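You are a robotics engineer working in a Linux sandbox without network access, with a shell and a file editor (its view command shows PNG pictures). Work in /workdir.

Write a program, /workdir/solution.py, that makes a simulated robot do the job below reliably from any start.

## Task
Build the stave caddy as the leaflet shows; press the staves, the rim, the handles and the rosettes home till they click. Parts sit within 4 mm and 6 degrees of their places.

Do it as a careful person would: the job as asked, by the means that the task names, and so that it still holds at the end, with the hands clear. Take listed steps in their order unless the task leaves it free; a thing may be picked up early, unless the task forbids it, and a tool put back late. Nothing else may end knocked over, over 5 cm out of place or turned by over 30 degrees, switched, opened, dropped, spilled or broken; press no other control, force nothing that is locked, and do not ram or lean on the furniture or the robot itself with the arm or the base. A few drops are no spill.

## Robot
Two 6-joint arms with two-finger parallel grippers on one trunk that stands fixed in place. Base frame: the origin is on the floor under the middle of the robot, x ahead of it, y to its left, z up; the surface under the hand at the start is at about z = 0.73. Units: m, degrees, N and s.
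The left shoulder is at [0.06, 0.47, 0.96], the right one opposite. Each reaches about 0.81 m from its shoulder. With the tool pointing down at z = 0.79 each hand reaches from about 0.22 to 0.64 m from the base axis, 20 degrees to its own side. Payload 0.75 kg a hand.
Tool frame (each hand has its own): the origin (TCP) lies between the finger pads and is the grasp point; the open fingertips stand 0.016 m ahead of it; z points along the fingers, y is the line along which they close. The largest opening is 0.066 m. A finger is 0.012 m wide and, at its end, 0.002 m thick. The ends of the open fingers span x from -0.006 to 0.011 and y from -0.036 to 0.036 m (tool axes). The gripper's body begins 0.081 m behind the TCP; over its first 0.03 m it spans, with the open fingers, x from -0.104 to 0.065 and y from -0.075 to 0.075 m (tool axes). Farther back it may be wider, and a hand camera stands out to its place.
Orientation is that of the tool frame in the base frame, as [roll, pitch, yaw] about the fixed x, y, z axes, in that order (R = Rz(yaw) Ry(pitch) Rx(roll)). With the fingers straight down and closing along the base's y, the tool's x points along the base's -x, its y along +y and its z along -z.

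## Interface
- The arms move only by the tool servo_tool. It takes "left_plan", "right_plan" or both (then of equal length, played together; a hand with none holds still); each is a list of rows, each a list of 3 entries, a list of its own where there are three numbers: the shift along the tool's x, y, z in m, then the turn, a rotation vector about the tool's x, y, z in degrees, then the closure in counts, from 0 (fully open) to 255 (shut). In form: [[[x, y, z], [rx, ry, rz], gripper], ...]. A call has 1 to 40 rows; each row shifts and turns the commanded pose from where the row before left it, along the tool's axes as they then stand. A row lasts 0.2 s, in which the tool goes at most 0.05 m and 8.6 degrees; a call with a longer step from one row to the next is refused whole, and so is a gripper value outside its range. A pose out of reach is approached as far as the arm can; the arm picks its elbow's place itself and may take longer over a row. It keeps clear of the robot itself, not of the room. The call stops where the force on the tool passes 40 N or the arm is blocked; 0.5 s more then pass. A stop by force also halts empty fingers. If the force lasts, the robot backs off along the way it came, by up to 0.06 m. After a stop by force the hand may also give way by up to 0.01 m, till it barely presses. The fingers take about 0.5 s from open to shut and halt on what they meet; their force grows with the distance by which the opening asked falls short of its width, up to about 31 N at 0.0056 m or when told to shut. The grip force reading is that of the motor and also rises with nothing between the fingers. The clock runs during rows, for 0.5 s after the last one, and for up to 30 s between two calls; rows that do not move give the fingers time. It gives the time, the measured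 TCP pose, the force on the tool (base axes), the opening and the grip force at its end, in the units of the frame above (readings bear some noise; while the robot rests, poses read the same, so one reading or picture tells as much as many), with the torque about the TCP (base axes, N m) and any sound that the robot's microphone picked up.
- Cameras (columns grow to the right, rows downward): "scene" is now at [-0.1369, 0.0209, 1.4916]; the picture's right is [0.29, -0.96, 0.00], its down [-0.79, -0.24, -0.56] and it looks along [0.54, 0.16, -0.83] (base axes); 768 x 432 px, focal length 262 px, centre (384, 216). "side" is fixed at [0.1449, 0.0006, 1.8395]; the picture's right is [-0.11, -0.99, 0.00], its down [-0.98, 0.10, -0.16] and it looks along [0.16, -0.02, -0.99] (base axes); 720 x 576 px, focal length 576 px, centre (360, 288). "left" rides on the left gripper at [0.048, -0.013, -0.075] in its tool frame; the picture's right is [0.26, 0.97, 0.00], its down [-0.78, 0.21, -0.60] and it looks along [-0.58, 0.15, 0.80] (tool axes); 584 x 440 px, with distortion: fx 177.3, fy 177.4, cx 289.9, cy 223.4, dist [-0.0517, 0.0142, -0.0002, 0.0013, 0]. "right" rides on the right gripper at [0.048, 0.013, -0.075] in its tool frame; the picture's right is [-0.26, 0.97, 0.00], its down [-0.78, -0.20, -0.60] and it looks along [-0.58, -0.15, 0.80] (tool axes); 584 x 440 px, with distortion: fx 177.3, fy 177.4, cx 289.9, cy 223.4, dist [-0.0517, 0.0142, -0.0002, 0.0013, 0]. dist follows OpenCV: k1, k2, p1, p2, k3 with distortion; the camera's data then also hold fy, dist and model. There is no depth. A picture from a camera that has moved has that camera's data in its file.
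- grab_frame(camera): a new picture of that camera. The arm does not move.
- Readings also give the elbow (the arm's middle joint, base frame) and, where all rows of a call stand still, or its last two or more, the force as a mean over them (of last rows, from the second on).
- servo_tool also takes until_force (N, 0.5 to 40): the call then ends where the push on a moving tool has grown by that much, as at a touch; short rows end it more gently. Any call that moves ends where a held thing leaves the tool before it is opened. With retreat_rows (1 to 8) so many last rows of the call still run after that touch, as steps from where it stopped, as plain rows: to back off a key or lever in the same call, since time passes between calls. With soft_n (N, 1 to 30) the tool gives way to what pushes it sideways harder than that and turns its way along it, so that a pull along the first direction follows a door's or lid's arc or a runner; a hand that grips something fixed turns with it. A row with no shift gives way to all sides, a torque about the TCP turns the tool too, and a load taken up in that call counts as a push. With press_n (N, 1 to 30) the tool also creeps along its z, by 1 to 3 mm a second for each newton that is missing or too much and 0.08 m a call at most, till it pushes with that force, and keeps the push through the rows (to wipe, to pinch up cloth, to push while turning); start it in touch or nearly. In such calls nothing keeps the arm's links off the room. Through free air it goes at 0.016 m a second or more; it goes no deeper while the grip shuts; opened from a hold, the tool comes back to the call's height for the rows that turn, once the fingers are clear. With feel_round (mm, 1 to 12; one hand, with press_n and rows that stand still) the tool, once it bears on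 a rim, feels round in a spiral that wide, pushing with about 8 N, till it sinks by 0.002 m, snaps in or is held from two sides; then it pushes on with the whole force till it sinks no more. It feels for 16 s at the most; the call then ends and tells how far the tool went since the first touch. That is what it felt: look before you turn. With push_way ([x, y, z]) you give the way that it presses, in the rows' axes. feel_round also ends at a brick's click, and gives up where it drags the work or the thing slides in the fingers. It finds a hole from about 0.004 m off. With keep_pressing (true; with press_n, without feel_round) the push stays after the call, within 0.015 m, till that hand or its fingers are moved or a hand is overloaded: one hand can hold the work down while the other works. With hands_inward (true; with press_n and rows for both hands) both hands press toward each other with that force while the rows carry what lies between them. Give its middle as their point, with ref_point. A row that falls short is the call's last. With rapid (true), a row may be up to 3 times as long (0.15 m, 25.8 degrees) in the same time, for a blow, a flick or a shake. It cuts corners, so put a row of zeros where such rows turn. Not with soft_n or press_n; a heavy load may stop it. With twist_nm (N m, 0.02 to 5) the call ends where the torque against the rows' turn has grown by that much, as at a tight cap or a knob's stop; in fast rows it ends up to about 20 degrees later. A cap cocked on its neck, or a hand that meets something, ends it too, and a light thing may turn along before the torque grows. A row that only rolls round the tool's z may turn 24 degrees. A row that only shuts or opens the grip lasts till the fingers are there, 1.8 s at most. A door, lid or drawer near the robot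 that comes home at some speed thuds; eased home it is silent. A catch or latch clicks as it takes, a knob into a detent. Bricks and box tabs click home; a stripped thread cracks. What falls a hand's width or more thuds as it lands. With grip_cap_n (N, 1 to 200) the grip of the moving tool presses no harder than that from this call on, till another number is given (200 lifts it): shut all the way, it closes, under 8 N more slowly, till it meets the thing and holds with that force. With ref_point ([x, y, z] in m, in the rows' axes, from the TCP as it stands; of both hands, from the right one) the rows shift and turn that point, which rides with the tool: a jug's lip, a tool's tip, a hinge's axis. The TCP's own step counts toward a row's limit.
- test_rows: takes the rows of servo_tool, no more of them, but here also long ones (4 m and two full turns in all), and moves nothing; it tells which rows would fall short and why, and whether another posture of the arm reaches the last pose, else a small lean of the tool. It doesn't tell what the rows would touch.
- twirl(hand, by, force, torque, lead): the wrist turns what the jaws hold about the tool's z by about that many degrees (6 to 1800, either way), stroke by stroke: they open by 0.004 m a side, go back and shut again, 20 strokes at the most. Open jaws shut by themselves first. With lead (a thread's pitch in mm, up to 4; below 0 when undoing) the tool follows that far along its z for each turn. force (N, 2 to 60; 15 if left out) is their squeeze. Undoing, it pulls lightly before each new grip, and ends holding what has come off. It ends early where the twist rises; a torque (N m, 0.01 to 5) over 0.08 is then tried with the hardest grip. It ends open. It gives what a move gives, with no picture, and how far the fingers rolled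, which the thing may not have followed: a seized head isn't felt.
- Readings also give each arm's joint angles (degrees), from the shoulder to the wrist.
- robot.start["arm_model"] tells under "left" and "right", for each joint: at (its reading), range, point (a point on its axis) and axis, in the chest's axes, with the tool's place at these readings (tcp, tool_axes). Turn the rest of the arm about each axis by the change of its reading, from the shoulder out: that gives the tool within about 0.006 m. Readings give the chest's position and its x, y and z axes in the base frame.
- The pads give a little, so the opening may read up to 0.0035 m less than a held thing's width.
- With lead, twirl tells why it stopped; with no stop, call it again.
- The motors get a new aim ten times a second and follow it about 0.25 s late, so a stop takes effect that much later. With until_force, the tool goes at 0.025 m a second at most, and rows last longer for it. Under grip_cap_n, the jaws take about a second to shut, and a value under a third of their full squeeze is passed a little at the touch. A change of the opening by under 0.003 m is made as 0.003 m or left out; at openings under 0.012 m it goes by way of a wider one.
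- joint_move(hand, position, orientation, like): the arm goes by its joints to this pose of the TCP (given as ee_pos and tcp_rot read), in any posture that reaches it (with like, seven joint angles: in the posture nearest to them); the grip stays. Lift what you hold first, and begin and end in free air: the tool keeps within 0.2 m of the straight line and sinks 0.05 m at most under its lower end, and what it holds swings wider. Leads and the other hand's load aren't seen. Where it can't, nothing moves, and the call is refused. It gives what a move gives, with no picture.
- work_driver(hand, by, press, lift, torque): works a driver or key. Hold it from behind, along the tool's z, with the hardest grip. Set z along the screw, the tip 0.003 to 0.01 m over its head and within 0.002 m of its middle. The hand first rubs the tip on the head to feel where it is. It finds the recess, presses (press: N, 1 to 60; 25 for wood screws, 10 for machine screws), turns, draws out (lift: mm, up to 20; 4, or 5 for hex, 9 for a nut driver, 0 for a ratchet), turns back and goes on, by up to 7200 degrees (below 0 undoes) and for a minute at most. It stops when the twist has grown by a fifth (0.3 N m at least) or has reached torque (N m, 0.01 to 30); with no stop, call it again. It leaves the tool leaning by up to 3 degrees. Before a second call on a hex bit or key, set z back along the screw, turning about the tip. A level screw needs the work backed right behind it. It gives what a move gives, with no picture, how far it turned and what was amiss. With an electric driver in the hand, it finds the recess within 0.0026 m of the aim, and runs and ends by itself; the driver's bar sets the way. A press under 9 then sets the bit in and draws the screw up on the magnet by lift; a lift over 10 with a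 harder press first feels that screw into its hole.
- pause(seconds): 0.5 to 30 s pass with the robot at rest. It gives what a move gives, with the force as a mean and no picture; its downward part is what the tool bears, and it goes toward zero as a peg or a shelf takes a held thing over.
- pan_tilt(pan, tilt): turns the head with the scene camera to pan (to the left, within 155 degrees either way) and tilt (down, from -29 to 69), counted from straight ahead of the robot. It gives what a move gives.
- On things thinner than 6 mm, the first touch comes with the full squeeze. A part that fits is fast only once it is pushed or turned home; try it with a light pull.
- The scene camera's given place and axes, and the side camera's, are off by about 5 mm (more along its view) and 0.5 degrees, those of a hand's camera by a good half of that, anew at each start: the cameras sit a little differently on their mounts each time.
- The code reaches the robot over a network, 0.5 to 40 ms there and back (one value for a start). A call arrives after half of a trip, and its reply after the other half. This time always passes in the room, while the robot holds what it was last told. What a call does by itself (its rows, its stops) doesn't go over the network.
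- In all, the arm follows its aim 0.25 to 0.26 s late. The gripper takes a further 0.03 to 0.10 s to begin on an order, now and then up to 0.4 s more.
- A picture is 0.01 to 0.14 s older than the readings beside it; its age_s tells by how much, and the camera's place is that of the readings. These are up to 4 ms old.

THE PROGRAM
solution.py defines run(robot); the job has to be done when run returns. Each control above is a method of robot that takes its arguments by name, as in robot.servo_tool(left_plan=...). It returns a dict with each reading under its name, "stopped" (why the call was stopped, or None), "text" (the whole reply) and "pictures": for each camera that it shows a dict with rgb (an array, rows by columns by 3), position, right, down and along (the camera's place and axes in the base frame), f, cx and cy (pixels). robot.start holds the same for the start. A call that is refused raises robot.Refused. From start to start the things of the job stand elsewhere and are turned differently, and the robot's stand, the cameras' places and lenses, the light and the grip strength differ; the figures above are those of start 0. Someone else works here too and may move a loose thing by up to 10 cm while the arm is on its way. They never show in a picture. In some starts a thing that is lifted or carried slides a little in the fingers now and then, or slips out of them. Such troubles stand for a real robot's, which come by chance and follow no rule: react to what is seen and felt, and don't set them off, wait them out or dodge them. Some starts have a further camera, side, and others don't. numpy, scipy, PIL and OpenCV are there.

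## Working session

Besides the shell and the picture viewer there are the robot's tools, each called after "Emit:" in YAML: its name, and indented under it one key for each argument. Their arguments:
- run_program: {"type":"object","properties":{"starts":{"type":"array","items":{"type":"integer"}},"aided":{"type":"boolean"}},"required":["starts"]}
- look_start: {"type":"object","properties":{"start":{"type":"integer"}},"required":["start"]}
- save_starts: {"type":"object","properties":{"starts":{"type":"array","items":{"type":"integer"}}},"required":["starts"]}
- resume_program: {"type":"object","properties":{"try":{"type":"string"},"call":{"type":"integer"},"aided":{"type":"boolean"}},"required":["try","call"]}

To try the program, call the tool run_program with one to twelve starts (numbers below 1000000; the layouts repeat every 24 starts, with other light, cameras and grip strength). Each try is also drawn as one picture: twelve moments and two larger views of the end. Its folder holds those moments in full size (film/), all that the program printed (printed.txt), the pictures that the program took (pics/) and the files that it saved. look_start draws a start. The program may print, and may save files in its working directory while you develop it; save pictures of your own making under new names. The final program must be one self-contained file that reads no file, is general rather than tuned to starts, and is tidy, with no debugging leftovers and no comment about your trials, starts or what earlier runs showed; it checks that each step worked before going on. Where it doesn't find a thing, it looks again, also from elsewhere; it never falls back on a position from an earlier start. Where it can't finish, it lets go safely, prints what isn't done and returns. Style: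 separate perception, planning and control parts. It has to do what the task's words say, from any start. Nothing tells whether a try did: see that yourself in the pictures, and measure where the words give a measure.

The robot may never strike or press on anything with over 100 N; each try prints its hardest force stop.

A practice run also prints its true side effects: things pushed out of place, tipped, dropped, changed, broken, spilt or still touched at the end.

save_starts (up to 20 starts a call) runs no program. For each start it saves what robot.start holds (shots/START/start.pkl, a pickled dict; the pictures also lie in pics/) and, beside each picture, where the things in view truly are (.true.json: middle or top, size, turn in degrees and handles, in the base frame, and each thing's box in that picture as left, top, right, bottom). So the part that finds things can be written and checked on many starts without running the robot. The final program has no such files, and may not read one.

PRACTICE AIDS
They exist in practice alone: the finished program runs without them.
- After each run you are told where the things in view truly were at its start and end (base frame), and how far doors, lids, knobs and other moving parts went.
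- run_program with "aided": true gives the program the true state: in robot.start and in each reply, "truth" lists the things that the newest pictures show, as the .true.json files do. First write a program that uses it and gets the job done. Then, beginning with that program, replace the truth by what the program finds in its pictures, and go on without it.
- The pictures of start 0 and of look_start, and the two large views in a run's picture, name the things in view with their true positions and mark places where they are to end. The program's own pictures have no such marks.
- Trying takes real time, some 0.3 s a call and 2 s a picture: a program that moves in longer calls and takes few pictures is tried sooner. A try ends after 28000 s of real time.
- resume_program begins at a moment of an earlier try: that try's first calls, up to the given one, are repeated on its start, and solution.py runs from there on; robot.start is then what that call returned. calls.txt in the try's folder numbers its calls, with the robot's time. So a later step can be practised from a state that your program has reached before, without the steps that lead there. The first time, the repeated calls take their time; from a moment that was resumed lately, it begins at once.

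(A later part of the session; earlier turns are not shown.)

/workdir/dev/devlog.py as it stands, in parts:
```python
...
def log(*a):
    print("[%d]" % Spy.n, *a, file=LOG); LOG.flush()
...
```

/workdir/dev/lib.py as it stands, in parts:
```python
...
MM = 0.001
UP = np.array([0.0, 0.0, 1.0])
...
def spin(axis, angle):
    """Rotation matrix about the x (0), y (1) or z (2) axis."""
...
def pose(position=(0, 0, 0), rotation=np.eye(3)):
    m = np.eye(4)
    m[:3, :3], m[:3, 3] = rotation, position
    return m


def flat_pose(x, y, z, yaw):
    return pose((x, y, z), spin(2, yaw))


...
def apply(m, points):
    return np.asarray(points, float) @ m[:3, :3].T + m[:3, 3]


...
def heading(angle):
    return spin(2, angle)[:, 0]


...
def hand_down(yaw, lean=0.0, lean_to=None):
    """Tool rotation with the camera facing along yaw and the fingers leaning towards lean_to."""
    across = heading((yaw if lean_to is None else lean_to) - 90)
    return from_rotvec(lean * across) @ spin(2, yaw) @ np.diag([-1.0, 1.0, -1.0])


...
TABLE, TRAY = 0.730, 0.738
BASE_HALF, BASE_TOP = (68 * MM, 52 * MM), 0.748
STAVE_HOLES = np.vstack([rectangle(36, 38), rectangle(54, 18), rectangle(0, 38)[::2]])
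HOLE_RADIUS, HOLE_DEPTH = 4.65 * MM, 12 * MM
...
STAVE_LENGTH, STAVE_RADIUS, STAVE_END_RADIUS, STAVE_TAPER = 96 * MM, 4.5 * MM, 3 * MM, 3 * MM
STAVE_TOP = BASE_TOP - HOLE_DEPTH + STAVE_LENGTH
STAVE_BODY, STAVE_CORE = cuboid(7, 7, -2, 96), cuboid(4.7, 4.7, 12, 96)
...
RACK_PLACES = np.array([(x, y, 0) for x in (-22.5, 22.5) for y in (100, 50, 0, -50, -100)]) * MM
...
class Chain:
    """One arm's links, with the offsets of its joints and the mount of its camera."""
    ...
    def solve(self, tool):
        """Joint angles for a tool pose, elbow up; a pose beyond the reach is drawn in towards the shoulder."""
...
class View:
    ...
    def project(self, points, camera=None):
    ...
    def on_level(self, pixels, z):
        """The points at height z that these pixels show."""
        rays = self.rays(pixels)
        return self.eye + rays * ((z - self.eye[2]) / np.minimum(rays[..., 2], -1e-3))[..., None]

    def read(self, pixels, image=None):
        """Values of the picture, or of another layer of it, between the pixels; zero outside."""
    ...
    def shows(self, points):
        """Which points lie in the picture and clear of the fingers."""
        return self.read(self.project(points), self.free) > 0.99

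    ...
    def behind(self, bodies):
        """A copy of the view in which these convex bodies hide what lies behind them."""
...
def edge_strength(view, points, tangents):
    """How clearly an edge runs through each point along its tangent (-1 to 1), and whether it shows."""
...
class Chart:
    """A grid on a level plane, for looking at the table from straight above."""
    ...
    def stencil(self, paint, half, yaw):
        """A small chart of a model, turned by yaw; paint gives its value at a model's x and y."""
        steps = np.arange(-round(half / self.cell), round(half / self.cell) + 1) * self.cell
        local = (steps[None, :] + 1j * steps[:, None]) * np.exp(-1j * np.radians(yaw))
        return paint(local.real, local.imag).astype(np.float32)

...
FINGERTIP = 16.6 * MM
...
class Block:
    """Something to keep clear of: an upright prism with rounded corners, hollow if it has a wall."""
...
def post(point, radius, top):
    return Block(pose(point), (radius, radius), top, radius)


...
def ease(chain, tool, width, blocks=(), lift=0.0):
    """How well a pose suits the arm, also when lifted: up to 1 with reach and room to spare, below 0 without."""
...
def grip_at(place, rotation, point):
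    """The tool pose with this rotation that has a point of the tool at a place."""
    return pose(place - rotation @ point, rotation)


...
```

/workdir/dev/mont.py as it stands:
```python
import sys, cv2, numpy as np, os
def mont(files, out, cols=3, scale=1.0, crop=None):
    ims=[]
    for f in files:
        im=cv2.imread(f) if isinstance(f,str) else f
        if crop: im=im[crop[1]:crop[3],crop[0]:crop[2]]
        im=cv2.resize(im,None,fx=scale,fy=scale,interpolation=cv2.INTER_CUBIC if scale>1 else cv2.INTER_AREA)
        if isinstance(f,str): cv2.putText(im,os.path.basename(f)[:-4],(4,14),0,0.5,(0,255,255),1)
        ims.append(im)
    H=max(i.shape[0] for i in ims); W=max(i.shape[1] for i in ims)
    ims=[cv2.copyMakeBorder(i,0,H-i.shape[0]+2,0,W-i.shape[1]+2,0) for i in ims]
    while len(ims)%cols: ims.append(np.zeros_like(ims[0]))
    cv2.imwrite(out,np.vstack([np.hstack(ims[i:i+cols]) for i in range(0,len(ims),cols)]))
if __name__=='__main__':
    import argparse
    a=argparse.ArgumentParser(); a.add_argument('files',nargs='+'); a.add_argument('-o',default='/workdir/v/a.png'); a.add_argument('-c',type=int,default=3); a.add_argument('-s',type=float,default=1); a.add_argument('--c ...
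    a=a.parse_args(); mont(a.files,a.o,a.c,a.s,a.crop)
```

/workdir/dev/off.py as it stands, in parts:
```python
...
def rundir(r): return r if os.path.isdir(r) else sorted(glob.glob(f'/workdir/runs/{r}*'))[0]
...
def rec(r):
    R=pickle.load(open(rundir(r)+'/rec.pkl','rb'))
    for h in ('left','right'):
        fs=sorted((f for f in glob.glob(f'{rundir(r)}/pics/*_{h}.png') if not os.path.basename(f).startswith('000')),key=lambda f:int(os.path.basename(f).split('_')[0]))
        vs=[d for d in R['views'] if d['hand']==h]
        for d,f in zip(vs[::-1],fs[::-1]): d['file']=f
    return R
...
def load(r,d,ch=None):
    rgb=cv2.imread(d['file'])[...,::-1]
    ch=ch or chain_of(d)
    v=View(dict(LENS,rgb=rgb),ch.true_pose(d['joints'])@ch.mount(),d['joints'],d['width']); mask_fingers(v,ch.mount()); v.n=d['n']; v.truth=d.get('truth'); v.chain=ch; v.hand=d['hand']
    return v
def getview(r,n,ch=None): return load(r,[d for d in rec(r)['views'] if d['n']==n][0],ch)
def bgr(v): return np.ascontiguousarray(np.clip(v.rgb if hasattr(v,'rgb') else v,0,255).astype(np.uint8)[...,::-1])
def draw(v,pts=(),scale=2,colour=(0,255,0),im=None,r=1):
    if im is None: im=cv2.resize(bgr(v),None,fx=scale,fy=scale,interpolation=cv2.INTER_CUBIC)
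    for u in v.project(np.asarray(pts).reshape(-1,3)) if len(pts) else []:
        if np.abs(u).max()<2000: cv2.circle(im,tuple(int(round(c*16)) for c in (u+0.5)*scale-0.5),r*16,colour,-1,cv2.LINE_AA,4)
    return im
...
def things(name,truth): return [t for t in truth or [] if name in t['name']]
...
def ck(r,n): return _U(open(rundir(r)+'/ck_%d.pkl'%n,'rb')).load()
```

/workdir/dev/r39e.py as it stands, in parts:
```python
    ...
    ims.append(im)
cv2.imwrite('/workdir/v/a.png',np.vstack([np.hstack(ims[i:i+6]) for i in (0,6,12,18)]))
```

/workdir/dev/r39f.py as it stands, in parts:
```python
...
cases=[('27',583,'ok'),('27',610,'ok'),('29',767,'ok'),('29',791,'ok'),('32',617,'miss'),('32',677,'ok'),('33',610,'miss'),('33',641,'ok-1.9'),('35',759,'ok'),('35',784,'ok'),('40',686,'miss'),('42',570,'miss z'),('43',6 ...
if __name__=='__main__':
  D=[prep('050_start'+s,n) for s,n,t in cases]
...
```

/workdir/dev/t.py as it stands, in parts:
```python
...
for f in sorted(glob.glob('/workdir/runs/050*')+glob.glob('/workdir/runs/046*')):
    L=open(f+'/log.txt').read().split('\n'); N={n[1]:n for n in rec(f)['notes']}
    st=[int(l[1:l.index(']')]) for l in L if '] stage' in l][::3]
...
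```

Emit:
resume_program:
  try: "050_start27"
  call: 103
  aided: true

```text
start 27: the program ran to its end; ended at 735 s after 344 calls; force stops 0; side effects: none; picture: runs/058_start27/film.png
truly, at the start (base frame, m): drilled caddy base middle [0.406, 0.079, 0.739], turned 166.0 degrees; lining pad middle [0.273, -0.352, 0.745], turned -129.0 degrees; plaited band middle [0.449, 0.246, 0.747], turned -78.0 degrees; plaited band middle [0.291, 0.429, 0.747], turned -84.0 degrees; plaited band middle [0.524, 0.453, 0.747], turned -90.0 degrees; plaited band middle [0.307, 0.27, 0.747], turned -84.0 degrees; wooden stave middle [0.482, -0.12, 0.786], turned -91.0 degrees; wooden stave middle [0.48, -0.17, 0.786], turned -91.0 degrees; wooden stave middle [0.479, -0.22, 0.786], turned -91.0 degrees; wooden stave middle [0.478, -0.27, 0.786], turned -91.0 degrees; wooden stave middle [0.477, -0.32, 0.786], turned -91.0 degrees; wooden stave middle [0.527, -0.122, 0.786], turned -91.0 degrees; wooden stave middle [0.525, -0.172, 0.786], turned -91.0 degrees; wooden stave middle [0.524, -0.221, 0.786], turned -91.0 degrees; wooden stave middle [0.523, -0.271, 0.786], turned -91.0 degrees; wooden stave middle [0.522, -0.321, 0.786], turned -91.0 degrees
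truly, at the end (base frame, m): drilled caddy base middle [0.322, 0.01, 0.739], turned 165.0 degrees; lining pad middle [0.321, -0.002, 0.755], turned 166.0 degrees; plaited band middle [0.449, 0.246, 0.747], turned -78.0 degrees; plaited band middle [0.291, 0.429, 0.747], turned -84.0 degrees; plaited band middle [0.524, 0.453, 0.747], turned -90.0 degrees; plaited band middle [0.307, 0.27, 0.747], turned -84.0 degrees; wooden stave middle [0.318, -0.064, 0.747], turned 90.0 degrees; wooden stave middle [0.366, 0.038, 0.784], turned -68.0 degrees; wooden stave middle [0.33, 0.032, 0.753], turned -104.0 degrees; wooden stave middle [0.415, -0.255, 0.753], turned -91.0 degrees; wooden stave middle [0.331, 0.047, 0.784], turned -42.0 degrees; wooden stave middle [0.379, 0.014, 0.784], turned -68.0 degrees; wooden stave middle [0.344, -0.016, 0.766], turned 52.0 degrees; wooden stave middle [0.297, 0.056, 0.784], turned -23.0 degrees; wooden stave middle [0.284, -0.044, 0.735], turned 81.0 degrees; wooden stave middle [0.39, -0.233, 0.742], turned 69.0 degrees
```

Emit:
resume_program:
  try: "050_start32"
  call: 99
  aided: true

```text
start 32: the program ran to its end; ended at 523 s after 217 calls; force stops 0; side effects: none; picture: runs/059_start32/film.png
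truly, at the start (base frame, m): drilled caddy base middle [0.434, 0.072, 0.739], turned -26.0 degrees; lining pad middle [0.269, -0.34, 0.745], turned -3.0 degrees; plaited band middle [0.475, 0.274, 0.747], turned -59.0 degrees; plaited band middle [0.315, 0.457, 0.747], turned -90.0 degrees; plaited band middle [0.475, 0.456, 0.747], turned -90.0 degrees; plaited band middle [0.288, 0.254, 0.747], turned -154.0 degrees; wooden stave middle [0.467, -0.115, 0.786], turned -90.0 degrees; wooden stave middle [0.467, -0.165, 0.786], turned -90.0 degrees; wooden stave middle [0.467, -0.215, 0.786], turned -90.0 degrees; wooden stave middle [0.466, -0.265, 0.786], turned -90.0 degrees; wooden stave middle [0.466, -0.315, 0.786], turned -90.0 degrees; wooden stave middle [0.512, -0.116, 0.786], turned -90.0 degrees; wooden stave middle [0.512, -0.166, 0.786], turned -90.0 degrees; wooden stave middle [0.512, -0.216, 0.786], turned -90.0 degrees; wooden stave middle [0.511, -0.266, 0.786], turned -90.0 degrees; wooden stave middle [0.511, -0.316, 0.786], turned -90.0 degrees
truly, at the end (base frame, m): drilled caddy base middle [0.311, 0.013, 0.739], turned -16.0 degrees; lining pad middle [0.311, 0.013, 0.755], turned -15.0 degrees; plaited band middle [0.475, 0.274, 0.747], turned -59.0 degrees; plaited band middle [0.315, 0.457, 0.747], turned -90.0 degrees; plaited band middle [0.475, 0.456, 0.747], turned -90.0 degrees; plaited band middle [0.288, 0.254, 0.747], turned -154.0 degrees; wooden stave middle [0.302, 0.199, 0.734], turned -66.0 degrees; wooden stave middle [0.356, 0.039, 0.784], turned -85.0 degrees; wooden stave middle [0.365, 0.151, 0.735], turned 52.0 degrees; wooden stave middle [0.305, 0.09, 0.75], turned -68.0 degrees; wooden stave middle [0.322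, 0.049, 0.784], turned -42.0 degrees; wooden stave middle [0.368, 0.015, 0.784], turned -57.0 degrees; wooden stave middle [0.315, -0.035, 0.763], turned 36.0 degrees; wooden stave middle [0.287, 0.059, 0.784], turned -54.0 degrees; wooden stave middle [0.377, -0.136, 0.756], turned -111.0 degrees; wooden stave middle [0.514, -0.314, 0.786], turned -88.0 degrees
rm was stopped: stopped in row 7 (right hand): the held thing left the tool; the commanded pose is now the measured one
```

Emit:
resume_program:
  try: "050_start44"
  call: 118
  aided: true

```text
start 44: the program ran to its end; ended at 649 s after 261 calls; force stops 0; side effects: none; picture: runs/060_start44/film.png
truly, at the start (base frame, m): drilled caddy base middle [0.425, -0.079, 0.739], turned 14.0 degrees; lining pad middle [0.33, -0.513, 0.745], turned 177.0 degrees; plaited band middle [0.529, 0.128, 0.747], turned -91.0 degrees; plaited band middle [0.362, 0.285, 0.747], turned 157.0 degrees; plaited band middle [0.558, 0.271, 0.747], turned 173.0 degrees; plaited band middle [0.369, 0.13, 0.747], turned -91.0 degrees; wooden stave middle [0.514, -0.26, 0.786], turned -87.0 degrees; wooden stave middle [0.517, -0.31, 0.786], turned -87.0 degrees; wooden stave middle [0.52, -0.36, 0.786], turned -87.0 degrees; wooden stave middle [0.523, -0.41, 0.786], turned -87.0 degrees; wooden stave middle [0.525, -0.46, 0.786], turned -87.0 degrees; wooden stave middle [0.559, -0.258, 0.786], turned -87.0 degrees; wooden stave middle [0.562, -0.308, 0.786], turned -87.0 degrees; wooden stave middle [0.565, -0.358, 0.786], turned -87.0 degrees; wooden stave middle [0.568, -0.408, 0.786], turned -87.0 degrees; wooden stave middle [0.57, -0.458, 0.786], turned -87.0 degrees
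truly, at the end (base frame, m): drilled caddy base middle [0.297, -0.023, 0.739], turned -10.0 degrees; lining pad middle [0.297, -0.022, 0.755], turned 170.0 degrees; plaited band middle [0.529, 0.128, 0.747], turned -91.0 degrees; plaited band middle [0.362, 0.285, 0.747], turned 157.0 degrees; plaited band middle [0.558, 0.271, 0.747], turned 173.0 degrees; plaited band middle [0.369, 0.13, 0.747], turned -91.0 degrees; wooden stave middle [0.253, -0.114, 0.734], turned 82.0 degrees; wooden stave middle [0.339, 0.008, 0.784], turned -50.0 degrees; wooden stave middle [0.383, -0.022, 0.751], turned 100.0 degrees; wooden stave middle [0.295, 0.04, 0.756], turned 0.0 degrees; wooden stave middle [0.353, -0.015, 0.784], turned -8.0 degrees; wooden stave middle [0.304, 0.014, 0.784], turned -45.0 degrees; wooden stave middle [0.301, -0.1, 0.735], turned -83.0 degrees; wooden stave middle [0.268, 0.02, 0.784], turned -37.0 degrees; wooden stave middle [0.316, -0.023, 0.766], turned 6.0 degrees; wooden stave middle [0.432, -0.286, 0.756], turned -107.0 degrees
```

```bash
cd /workdir/dev; cat > /tmp/d1.py <<'E'
from off import *
ims=[]
for r in ('058','059','060'):
    R=rec(r); L=open(rundir(r)+'/log.txt').read().split('\n')
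    ns=[int(l[1:l.index(']')]) for l in L if '] view' in l]
    print(r,ns); print([l for l in L if '] view' in l][-5 if r!='059' else -2][:900])
    for n in (ns[10:12] if r!='059' else ns[-2:]):
        v=getview(r,n); im=cv2.resize(bgr(v)[:350],None,fx=1.45,fy=1.45,interpolation=cv2.INTER_CUBIC); ims.append(im)
cv2.imwrite('/workdir/v/a.png',np.vstack([np.hstack(ims[i:i+2]) for i in (0,2,4)]))
E
./py /tmp/d1.py
```

```text
058 [123, 125, 167, 169, 184, 186, 249, 251, 393, 395, 412, 414, 416, 418, 420, 422, 424, 426, 428, 430, 432, 434, 436, 441, 443, 445, 447]
[436] view [([0.318, -0.064, 0.747], 90.0, 96), ([0.33, 0.032, 0.753], -104.0, 90), ([0.415, -0.255, 0.753], -91.0, 76), ([0.344, -0.016, 0.766], 52.0, 90), ([0.284, -0.044, 0.735], 81.0, 90), ([0.39, -0.233, 0.742], 69.0, 90)]
059 [119, 121, 165, 167, 185, 187, 252, 254, 308, 310]
[308] view [([0.302, 0.199, 0.734], -66.0, 90), ([0.365, 0.151, 0.735], 52.0, 90), ([0.305, 0.09, 0.75], -68.0, 111), ([0.315, -0.035, 0.763], 36.0, 101), ([0.377, -0.136, 0.756], -111.0, 90)]
060 [137, 139, 181, 183, 199, 201, 280, 282, 323, 325, 344, 346, 348, 350, 352, 354, 356, 358, 360, 362, 364, 366, 368, 373, 375, 377, 379]
[368] view [([0.253, -0.114, 0.734], 82.0, 90), ([0.383, -0.022, 0.751], 100.0, 111), ([0.295, 0.04, 0.756], 0.0, 108), ([0.301, -0.1, 0.735], -83.0, 90), ([0.316, -0.023, 0.766], 6.0, 90), ([0.432, -0.286, 0.756], -107.0, 90)]
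```

View /workdir/v/a.png

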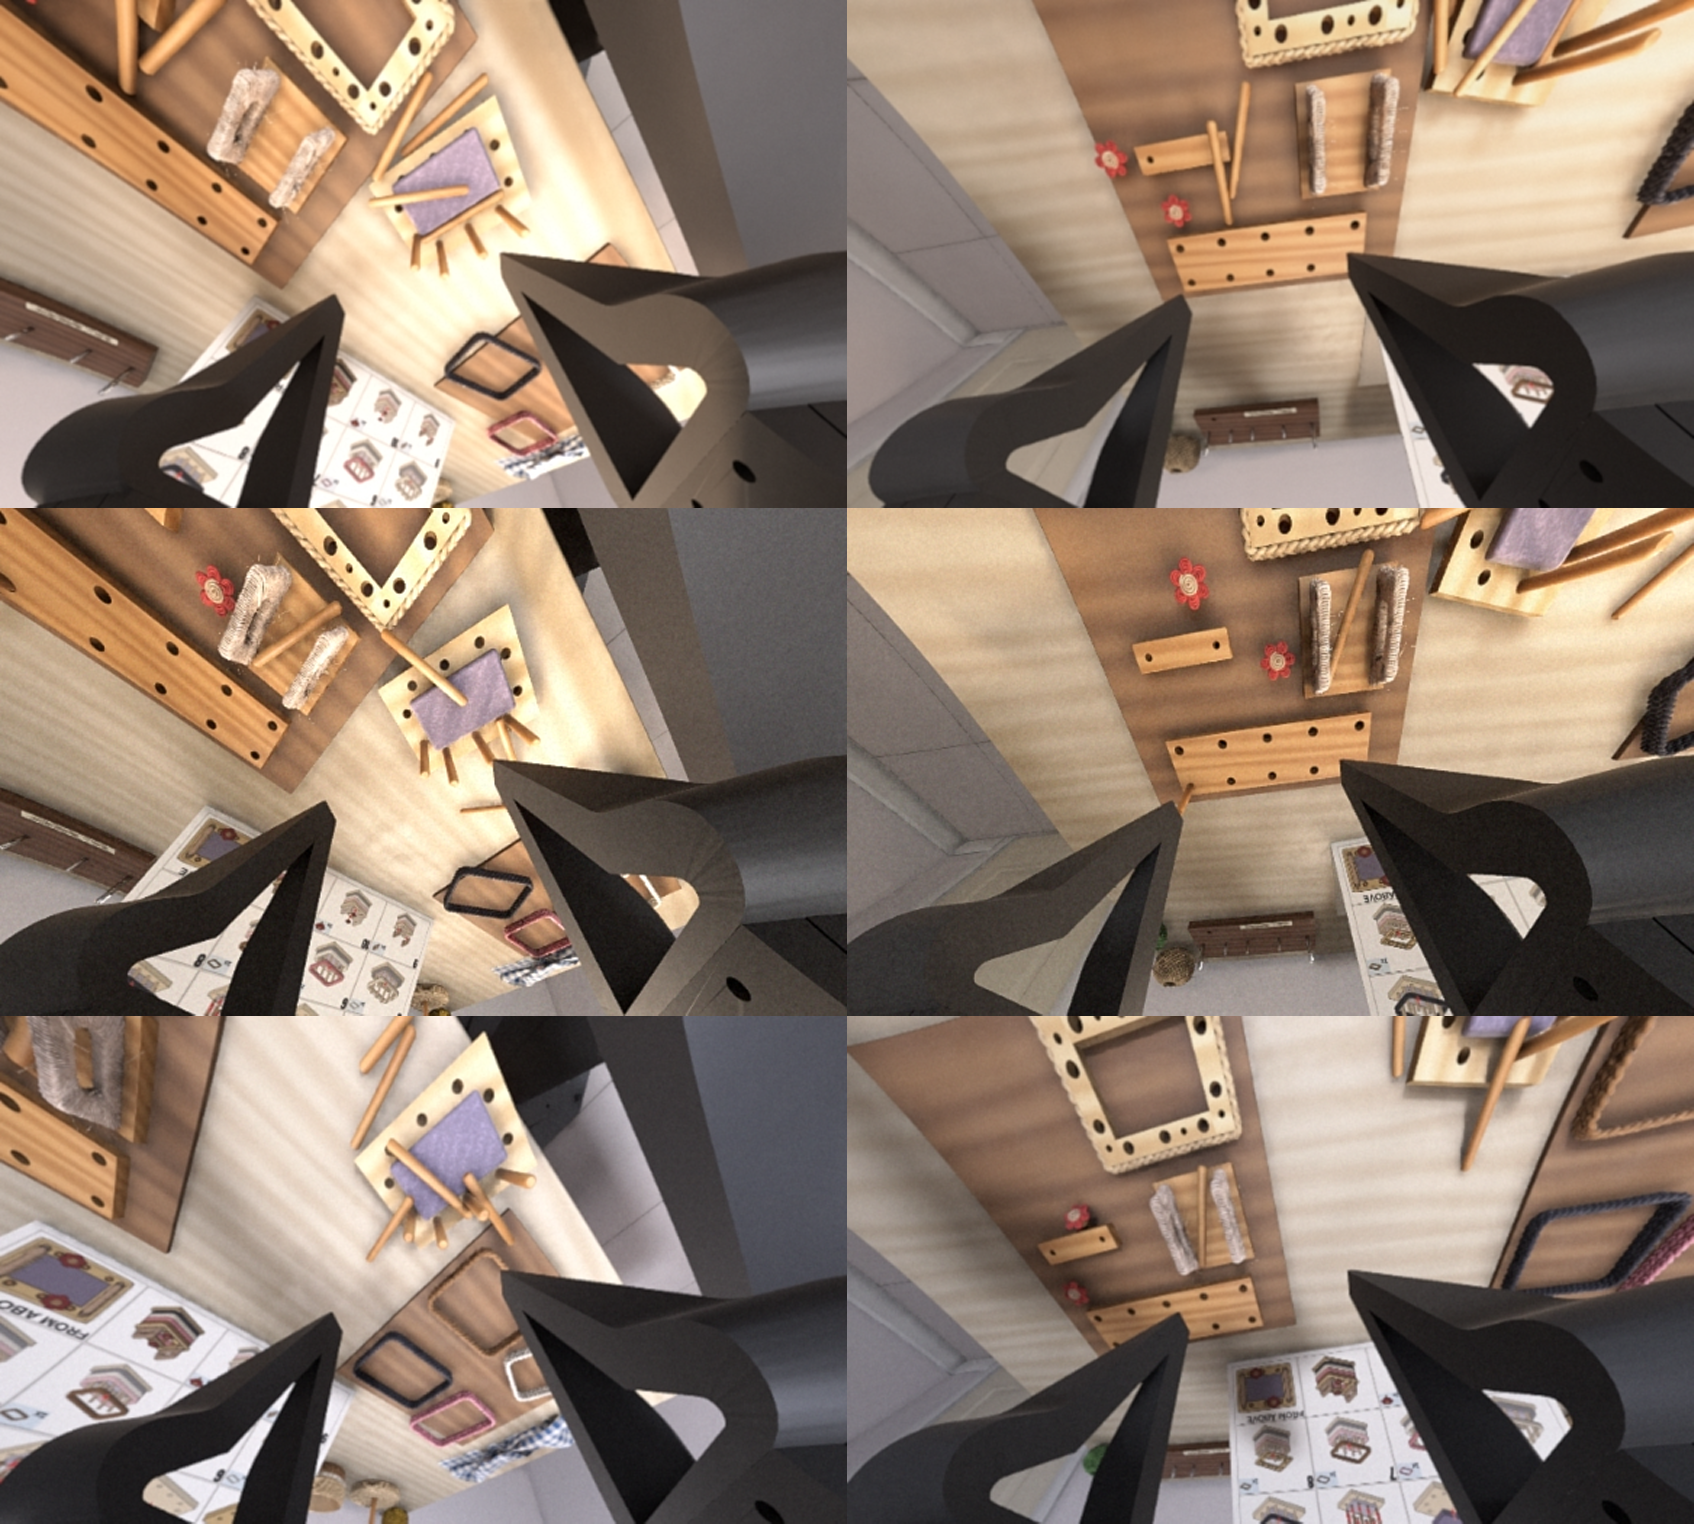

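```bash
cd /workdir/dev; cat > /tmp/f1.py <<'E'
from off import *
def grip_for(rel,from_top=8):
    # stave frame: z up along the stave; tool leans by rel; stave passes 3.5 mm inside the lowest corner
    R=hand_down(0,rel)
    lean=90-rel
    down=np.array([-np.sin(np.radians(lean)),0,np.cos(np.radians(lean))])
    p=np.array([-6*MM,0,FINGERTIP])-3.5*MM*down
    return grip_at((STAVE_LENGTH-from_top*MM)*UP,R,p)
for hand in ('right','left'):
  ch=Chain(hand)
  for bx,by in ((0.30,-0.02),(0.35,-0.06),(0.32,0.01)):
    base=flat_pose(bx,by,BASE_TOP,-10); holes=apply(base,STAVE_HOLES)
    order=np.argsort(-np.linalg.norm(holes-Chain('right').shoulder,axis=1))
    for rel in (50,55,60,70):
        g=grip_for(rel); out=[]
        for k in (0,3,6,8,9):
            blocks=[post(holes[h],STAVE_RADIUS,STAVE_TOP) for h in order[:k]]+[Block(pose(),(1,1),TRAY+0.02)]
            best=max((ease(ch,flat_pose(*holes[h]-HOLE_DEPTH*UP,yaw)@g,0.02,blocks,0.05),yaw,h) for h in order[k:][-3:] for yaw in range(0,360,9))
            q=ch.solve(flat_pose(*holes[best[2]]-HOLE_DEPTH*UP,best[1])@g)
            out.append('%.2f(%d)'%best[:2])
        print(hand,bx,by,rel,out,q.round(0))
E
./py /tmp/f1.py
```

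```text
right 0.3 -0.02 50 ['1.00(180)', '1.00(171)', '1.00(171)', '1.00(171)', '1.00(171)'] [  47.   51.   68.   40.   94. -133.]
right 0.3 -0.02 55 ['1.00(171)', '1.00(171)', '1.00(162)', '1.00(135)', '0.83(171)'] [  46.   54.   65.   43.   97. -133.]
right 0.3 -0.02 60 ['1.00(171)', '1.00(171)', '1.00(153)', '0.99(135)', '0.48(171)'] [  46.   57.   62.   46.  101. -134.]
right 0.3 -0.02 70 ['1.00(153)', '1.00(153)', '1.00(135)', '0.32(153)', '-0.08(144)'] [  40.   49.   88.   66.   85. -139.]
right 0.35 -0.06 50 ['1.00(351)', '1.00(351)', '1.00(351)', '1.00(171)', '1.00(171)'] [  41.   53.   64.   36.   99. -137.]
right 0.35 -0.06 55 ['1.00(333)', '1.00(333)', '1.00(315)', '0.83(171)', '0.83(171)'] [  40.   56.   61.   39.  103. -137.]
right 0.35 -0.06 60 ['1.00(333)', '1.00(333)', '1.00(153)', '0.48(162)', '0.48(162)'] [  37.   54.   68.   46.   99. -135.]
right 0.35 -0.06 70 ['1.00(153)', '1.00(153)', '1.00(135)', '-0.08(144)', '-0.08(144)'] [  32.   51.   83.   61.   91. -138.]
right 0.32 0.01 50 ['1.00(162)', '1.00(162)', '1.00(162)', '1.00(162)', '0.81(171)'] [  48.   59.   51.   41.  100. -127.]
right 0.32 0.01 55 ['1.00(162)', '1.00(162)', '1.00(162)', '1.00(135)', '0.59(162)'] [  46.   56.   60.   47.   94. -126.]
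right 0.32 0.01 60 ['1.00(153)', '1.00(153)', '1.00(153)', '0.99(135)', '0.46(162)'] [  45.   59.   58.   51.   97. -127.]
right 0.32 0.01 70 ['1.00(144)', '1.00(144)', '1.00(135)', '0.30(153)', '-0.08(144)'] [  41.   54.   77.   67.   86. -132.]
left 0.3 -0.02 50 ['1.00(243)', '1.00(243)', '1.00(243)', '1.00(243)', '0.50(225)'] [  52.   47.   76.   57.   65. -113.]
left 0.3 -0.02 55 ['1.00(234)', '1.00(225)', '0.86(225)', '0.61(243)', '0.36(225)'] [  51.   49.   76.   62.   67. -117.]
left 0.3 -0.02 60 ['1.00(225)', '0.35(234)', '0.28(225)', '0.28(225)', '0.28(225)'] [  50.   50.   76.   67.   69. -121.]
left 0.3 -0.02 70 ['0.96(216)', '0.06(216)', '0.03(216)', '0.03(216)', '-0.27(225)'] [  48.   55.   75.   76.   75. -128.]
left 0.35 -0.06 50 ['1.00(351)', '1.00(351)', '1.00(351)', '1.00(243)', '0.47(225)'] [  51.   61.   48.   53.   74. -101.]
left 0.35 -0.06 55 ['1.00(243)', '1.00(243)', '0.99(252)', '0.76(243)', '0.31(225)'] [  49.   62.   49.   58.   75. -105.]
left 0.35 -0.06 60 ['1.00(234)', '0.82(351)', '0.82(351)', '0.37(243)', '0.27(234)'] [  49.   57.   63.   68.   65. -111.]
left 0.35 -0.06 70 ['0.62(225)', '0.02(234)', '0.02(234)', '-0.19(234)', '-0.31(225)'] [  47.   68.   47.   72.   80. -113.]
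left 0.32 0.01 50 ['1.00(243)', '1.00(243)', '1.00(243)', '1.00(243)', '0.50(225)'] [  48.   45.   79.   57.   66. -116.]
left 0.32 0.01 55 ['1.00(234)', '1.00(225)', '0.86(225)', '0.62(243)', '0.36(225)'] [  47.   47.   79.   61.   69. -120.]
left 0.32 0.01 60 ['1.00(234)', '0.44(234)', '0.30(243)', '0.30(243)', '0.28(225)'] [  46.   49.   79.   66.   71. -124.]
left 0.32 0.01 70 ['1.00(216)', '0.19(216)', '0.16(234)', '0.16(234)', '-0.25(225)'] [  44.   53.   78.   74.   78. -130.]
```

```bash
cd /workdir/dev; cat > /tmp/ds0.py <<'E'
from off import *
# dataset of views with lying staves, in the calibrated frame
D=[]
for r in ('058','059','060'):
    R=rec(r); L=open(rundir(r)+'/log.txt').read().split('\n')
    ns=[int(l[1:l.index(']')]) for l in L if '] view' in l]
    cks=sorted(int(f.split('_')[-1][:-4]) for f in glob.glob(rundir(r)+'/ck_*'))
    for n in ns:
        c=min([k for k in cks if k>=n],default=cks[-1]); job=ck(r,c)
        d=[d for d in R['views'] if d['n']==n][0]
        b=things('base',d['truth'])
        off=job.places['base'][:3,3]-np.array([*b[0]['centre'][:2],BASE_TOP]) if b else off
        S=[]
        for t in things('stave',d['truth']):
            if t['tilt']>20:
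                S.append((np.array(t['centre'])+off,t['yaw'],t['tilt']))
        D.append(dict(r=r,n=n,ck=c,staves=S,off=off))
pickle.dump(D,open('/tmp/ds.pkl','wb')); print(len(D),[d['off']*1000 for d in D[::12]])
print([t for t in things('stave',d['truth']) if t['tilt']>20][:2])
E
./py /tmp/ds0.py; cat > /tmp/ds1.py <<'E'
from off import *
D=pickle.load(open('/tmp/ds.pkl','rb'))
import sys
def rod_guesses(view, middle, half, count=6):
    chart = Chart(middle, half, TRAY + 0.012, 1.5 * MM)
    pixels=view.project(chart.points)
    red,green,blue=np.moveaxis(view.read(pixels)+10,-1,0)
    wood=(np.clip((red/blue-1.3)/0.3,0,1)*(red>green)*(green>1.12*blue)).astype(np.float32)
    yaws=np.arange(0,180,4); maps=[]
    for yaw in yaws:
        edges=edge_strength(view,chart.points,heading(yaw))[0].astype(np.float32)
        def line(layer,aside,lo=0,hi=42):
            k=chart.stencil(lambda x,y:(np.abs(x)<hi*MM)*(np.abs(x)>=lo*MM)*np.clip(1-np.abs(y-aside)/chart.cell,0,1),0.07,yaw)
            return cv2.filter2D(layer,-1,k/k.sum(),borderType=cv2.BORDER_CONSTANT)
        a,b=line(edges,4.5*MM),line(edges,-4.5*MM)
        beyond=np.minimum(line(edges,4.5*MM,54,68),line(edges,-4.5*MM,54,68))
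        maps.append((0.7*np.minimum(a,b)+0.15*(a+b)-0.3*np.maximum(beyond,0))*line(wood,0))
    maps=np.array(maps); best,which,found=maps.max(0),maps.argmax(0),[]
    for _ in range(count):
        cell=np.unravel_index(best.argmax(),best.shape); p=chart.points[cell]; yaw=yaws[which[cell]]
        found.append((p,yaw,best[cell]))
        l=(chart.points-p)@spin(2,yaw)
        best[(np.abs(l[...,0])<0.05)&(np.abs(l[...,1])<0.008)]=-1
    return found
def masked(v,job):
    v=v.behind([apply(job.places["base"], STAVE_CORE + hole - HOLE_DEPTH * UP) for hole in STAVE_HOLES[job.standing]])
    return v.behind([apply(job.places['rack'],STAVE_CORE+p) for p in RACK_PLACES[job.racked]])
def one(d):
    job=ck(d['r'],d['ck']); v=masked(getview(d['r'],d['n']),job)
    mid=v.on_level(np.array([290.,140.]),TRAY)
    t0=time.time(); G=rod_guesses(v,mid,0.22); t=time.time()-t0
    tr=[v.on_level(v.project(c),TRAY+0.012) for c,_,_ in d['staves']]
    vis=[v.shows(c[None])[0] and np.abs(c-mid)[:2].max()<0.19 for c,_,_ in d['staves']]
    hit=[[i for i,q in enumerate(tr) if np.linalg.norm(q-p)<0.018] for p,_,_ in G]
    im=draw(v,scale=1.5)
    for (p,yaw,s),h in zip(G,hit):
        u=(v.project(np.array([p+0.048*heading(yaw),p-0.048*heading(yaw)]))*1.5).astype(int)
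        cv2.line(im,tuple(u[0]),tuple(u[1]),(0,255,0) if h else (255,0,0),1); cv2.putText(im,'%.2f'%s,tuple(u[0]),0,0.5,(0,120,0) if h else (255,0,0),2)
    cv2.imwrite('/tmp/ds_%s_%d.png'%(d['r'],d['n']),im[:520])
    return '%s %d vis %d found %d: %s %.1fs'%(d['r'],d['n'],sum(vis),len(set(sum(hit,[]))),' '.join(('%.2f*' if h else '%.2f')%g[2] for g,h in zip(G,hit)),t)
if __name__=='__main__':
    from multiprocessing import Pool
    with Pool(2) as p:
        for r in p.imap(one,D[::2]): print(r)
E
./py /tmp/ds1.py
```

```text
64 [array([5.92, 1.08, 0.  ]), array([5.57, 0.88, 0.  ]), array([5.57, 0.88, 0.  ]), array([10.38,  3.58,  0.  ]), array([4.17, 4.11, 0.  ]), array([4.17, 4.11, 0.  ])]
[{'name': 'wooden stave', 'centre': [0.253, -0.114, 0.734], 'size': [0.009, 0.009, 0.096], 'yaw': 82.0, 'tilt': 90, 'foot_top_z': [0.728, 0.741]}, {'name': 'wooden stave', 'centre': [0.383, -0.022, 0.751], 'size': [0.009, 0.009, 0.096], 'yaw': 100.0, 'tilt': 111, 'foot_top_z': [0.728, 0.773]}]
058 123 vis 1 found 1: 0.44* 0.43 0.41 0.37 0.35 0.34 1.3s
058 167 vis 2 found 2: 0.49* 0.48 0.45* 0.44 0.42 0.40 1.2s
058 184 vis 2 found 2: 0.52* 0.46 0.45* 0.41 0.40 0.38 1.2s
058 249 vis 3 found 3: 0.51 0.49* 0.49* 0.46 0.45* 0.44 1.2s
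058 393 vis 4 found 3: 0.55* 0.54* 0.49 0.47 0.45* 0.43 1.2s
058 412 vis 4 found 3: 0.56* 0.55* 0.50 0.47 0.45* 0.43 1.2s
058 416 vis 4 found 2: 0.73* 0.66* 0.55* 0.55 0.49 0.49 1.2s
058 420 vis 3 found 2: 0.69* 0.65* 0.62 0.55 0.53 0.51* 1.2s
058 424 vis 0 found 0: 0.56 0.37 0.33 0.33 0.33 0.28 1.3s
058 428 vis 4 found 3: 0.56* 0.55* 0.47* 0.47 0.44 0.42 1.3s
058 432 vis 0 found 0: 0.63 0.47 0.45 0.45 0.44 0.41 1.4s
058 436 vis 0 found 0: 0.43 0.40 0.40 0.36 0.30 0.30 1.4s
058 443 vis 4 found 5: 0.74* 0.60* 0.54* 0.51* 0.50* 0.43 1.4s
058 447 vis 4 found 3: 0.65* 0.59* 0.44 0.44* 0.43* 0.39 1.3s
059 121 vis 0 found 0: 0.52 0.46 0.40 0.39 0.37 0.35 1.3s
059 167 vis 0 found 0: 0.50 0.45 0.41 0.39 0.38 0.35 1.4s
059 187 vis 0 found 0: 0.54 0.48 0.42 0.40 0.38 0.37 1.4s
059 254 vis 0 found 0: 0.53 0.48 0.45 0.39 0.38 0.37 1.4s
059 310 vis 1 found 1: 0.62 0.61 0.42 0.41* 0.38 0.38 1.4s
060 139 vis 0 found 0: 0.41 0.39 0.38 0.35 0.33 0.32 1.3s
060 183 vis 0 found 0: 0.46 0.42 0.40 0.36 0.35 0.34 1.3s
060 201 vis 0 found 0: 0.47 0.43 0.40 0.40 0.37 0.37 1.4s
060 282 vis 0 found 1: 0.62 0.45 0.44 0.43* 0.39 0.36 1.2s
060 325 vis 0 found 1: 0.62 0.44 0.43 0.43* 0.41 0.39 1.3s
060 346 vis 1 found 2: 0.64 0.45 0.44* 0.43* 0.42 0.41 1.3s
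060 350 vis 3 found 2: 0.78 0.55* 0.43 0.40 0.35* 0.25 1.2s
060 354 vis 0 found 0: 0.51 0.47 0.38 0.37 0.37 0.36 1.2s
060 358 vis 3 found 3: 0.63 0.43* 0.43* 0.35 0.34 0.33* 1.2s
060 362 vis 0 found 0: 0.32 0.22 0.16 0.15 0.14 0.13 1.2s
060 366 vis 1 found 1: 0.62 0.45* 0.37 0.36 0.33 0.25 1.2s
060 373 vis 3 found 3: 0.56 0.56 0.54 0.47* 0.46* 0.40* 1.2s
060 377 vis 0 found 0: 0.60 0.56 0.31 0.29 0.18 0.18 1.3s
```

```bash
cd /workdir/dev; ./py -c "
import cv2,numpy as np
ims=[cv2.imread('/tmp/ds_%s.png'%k) for k in ('058_249','058_424','059_310','060_350')]
cv2.imwrite('/workdir/v/a.png',np.vstack([np.hstack(ims[:2]),np.hstack(ims[2:])]))"
```

```text
(no output)
```

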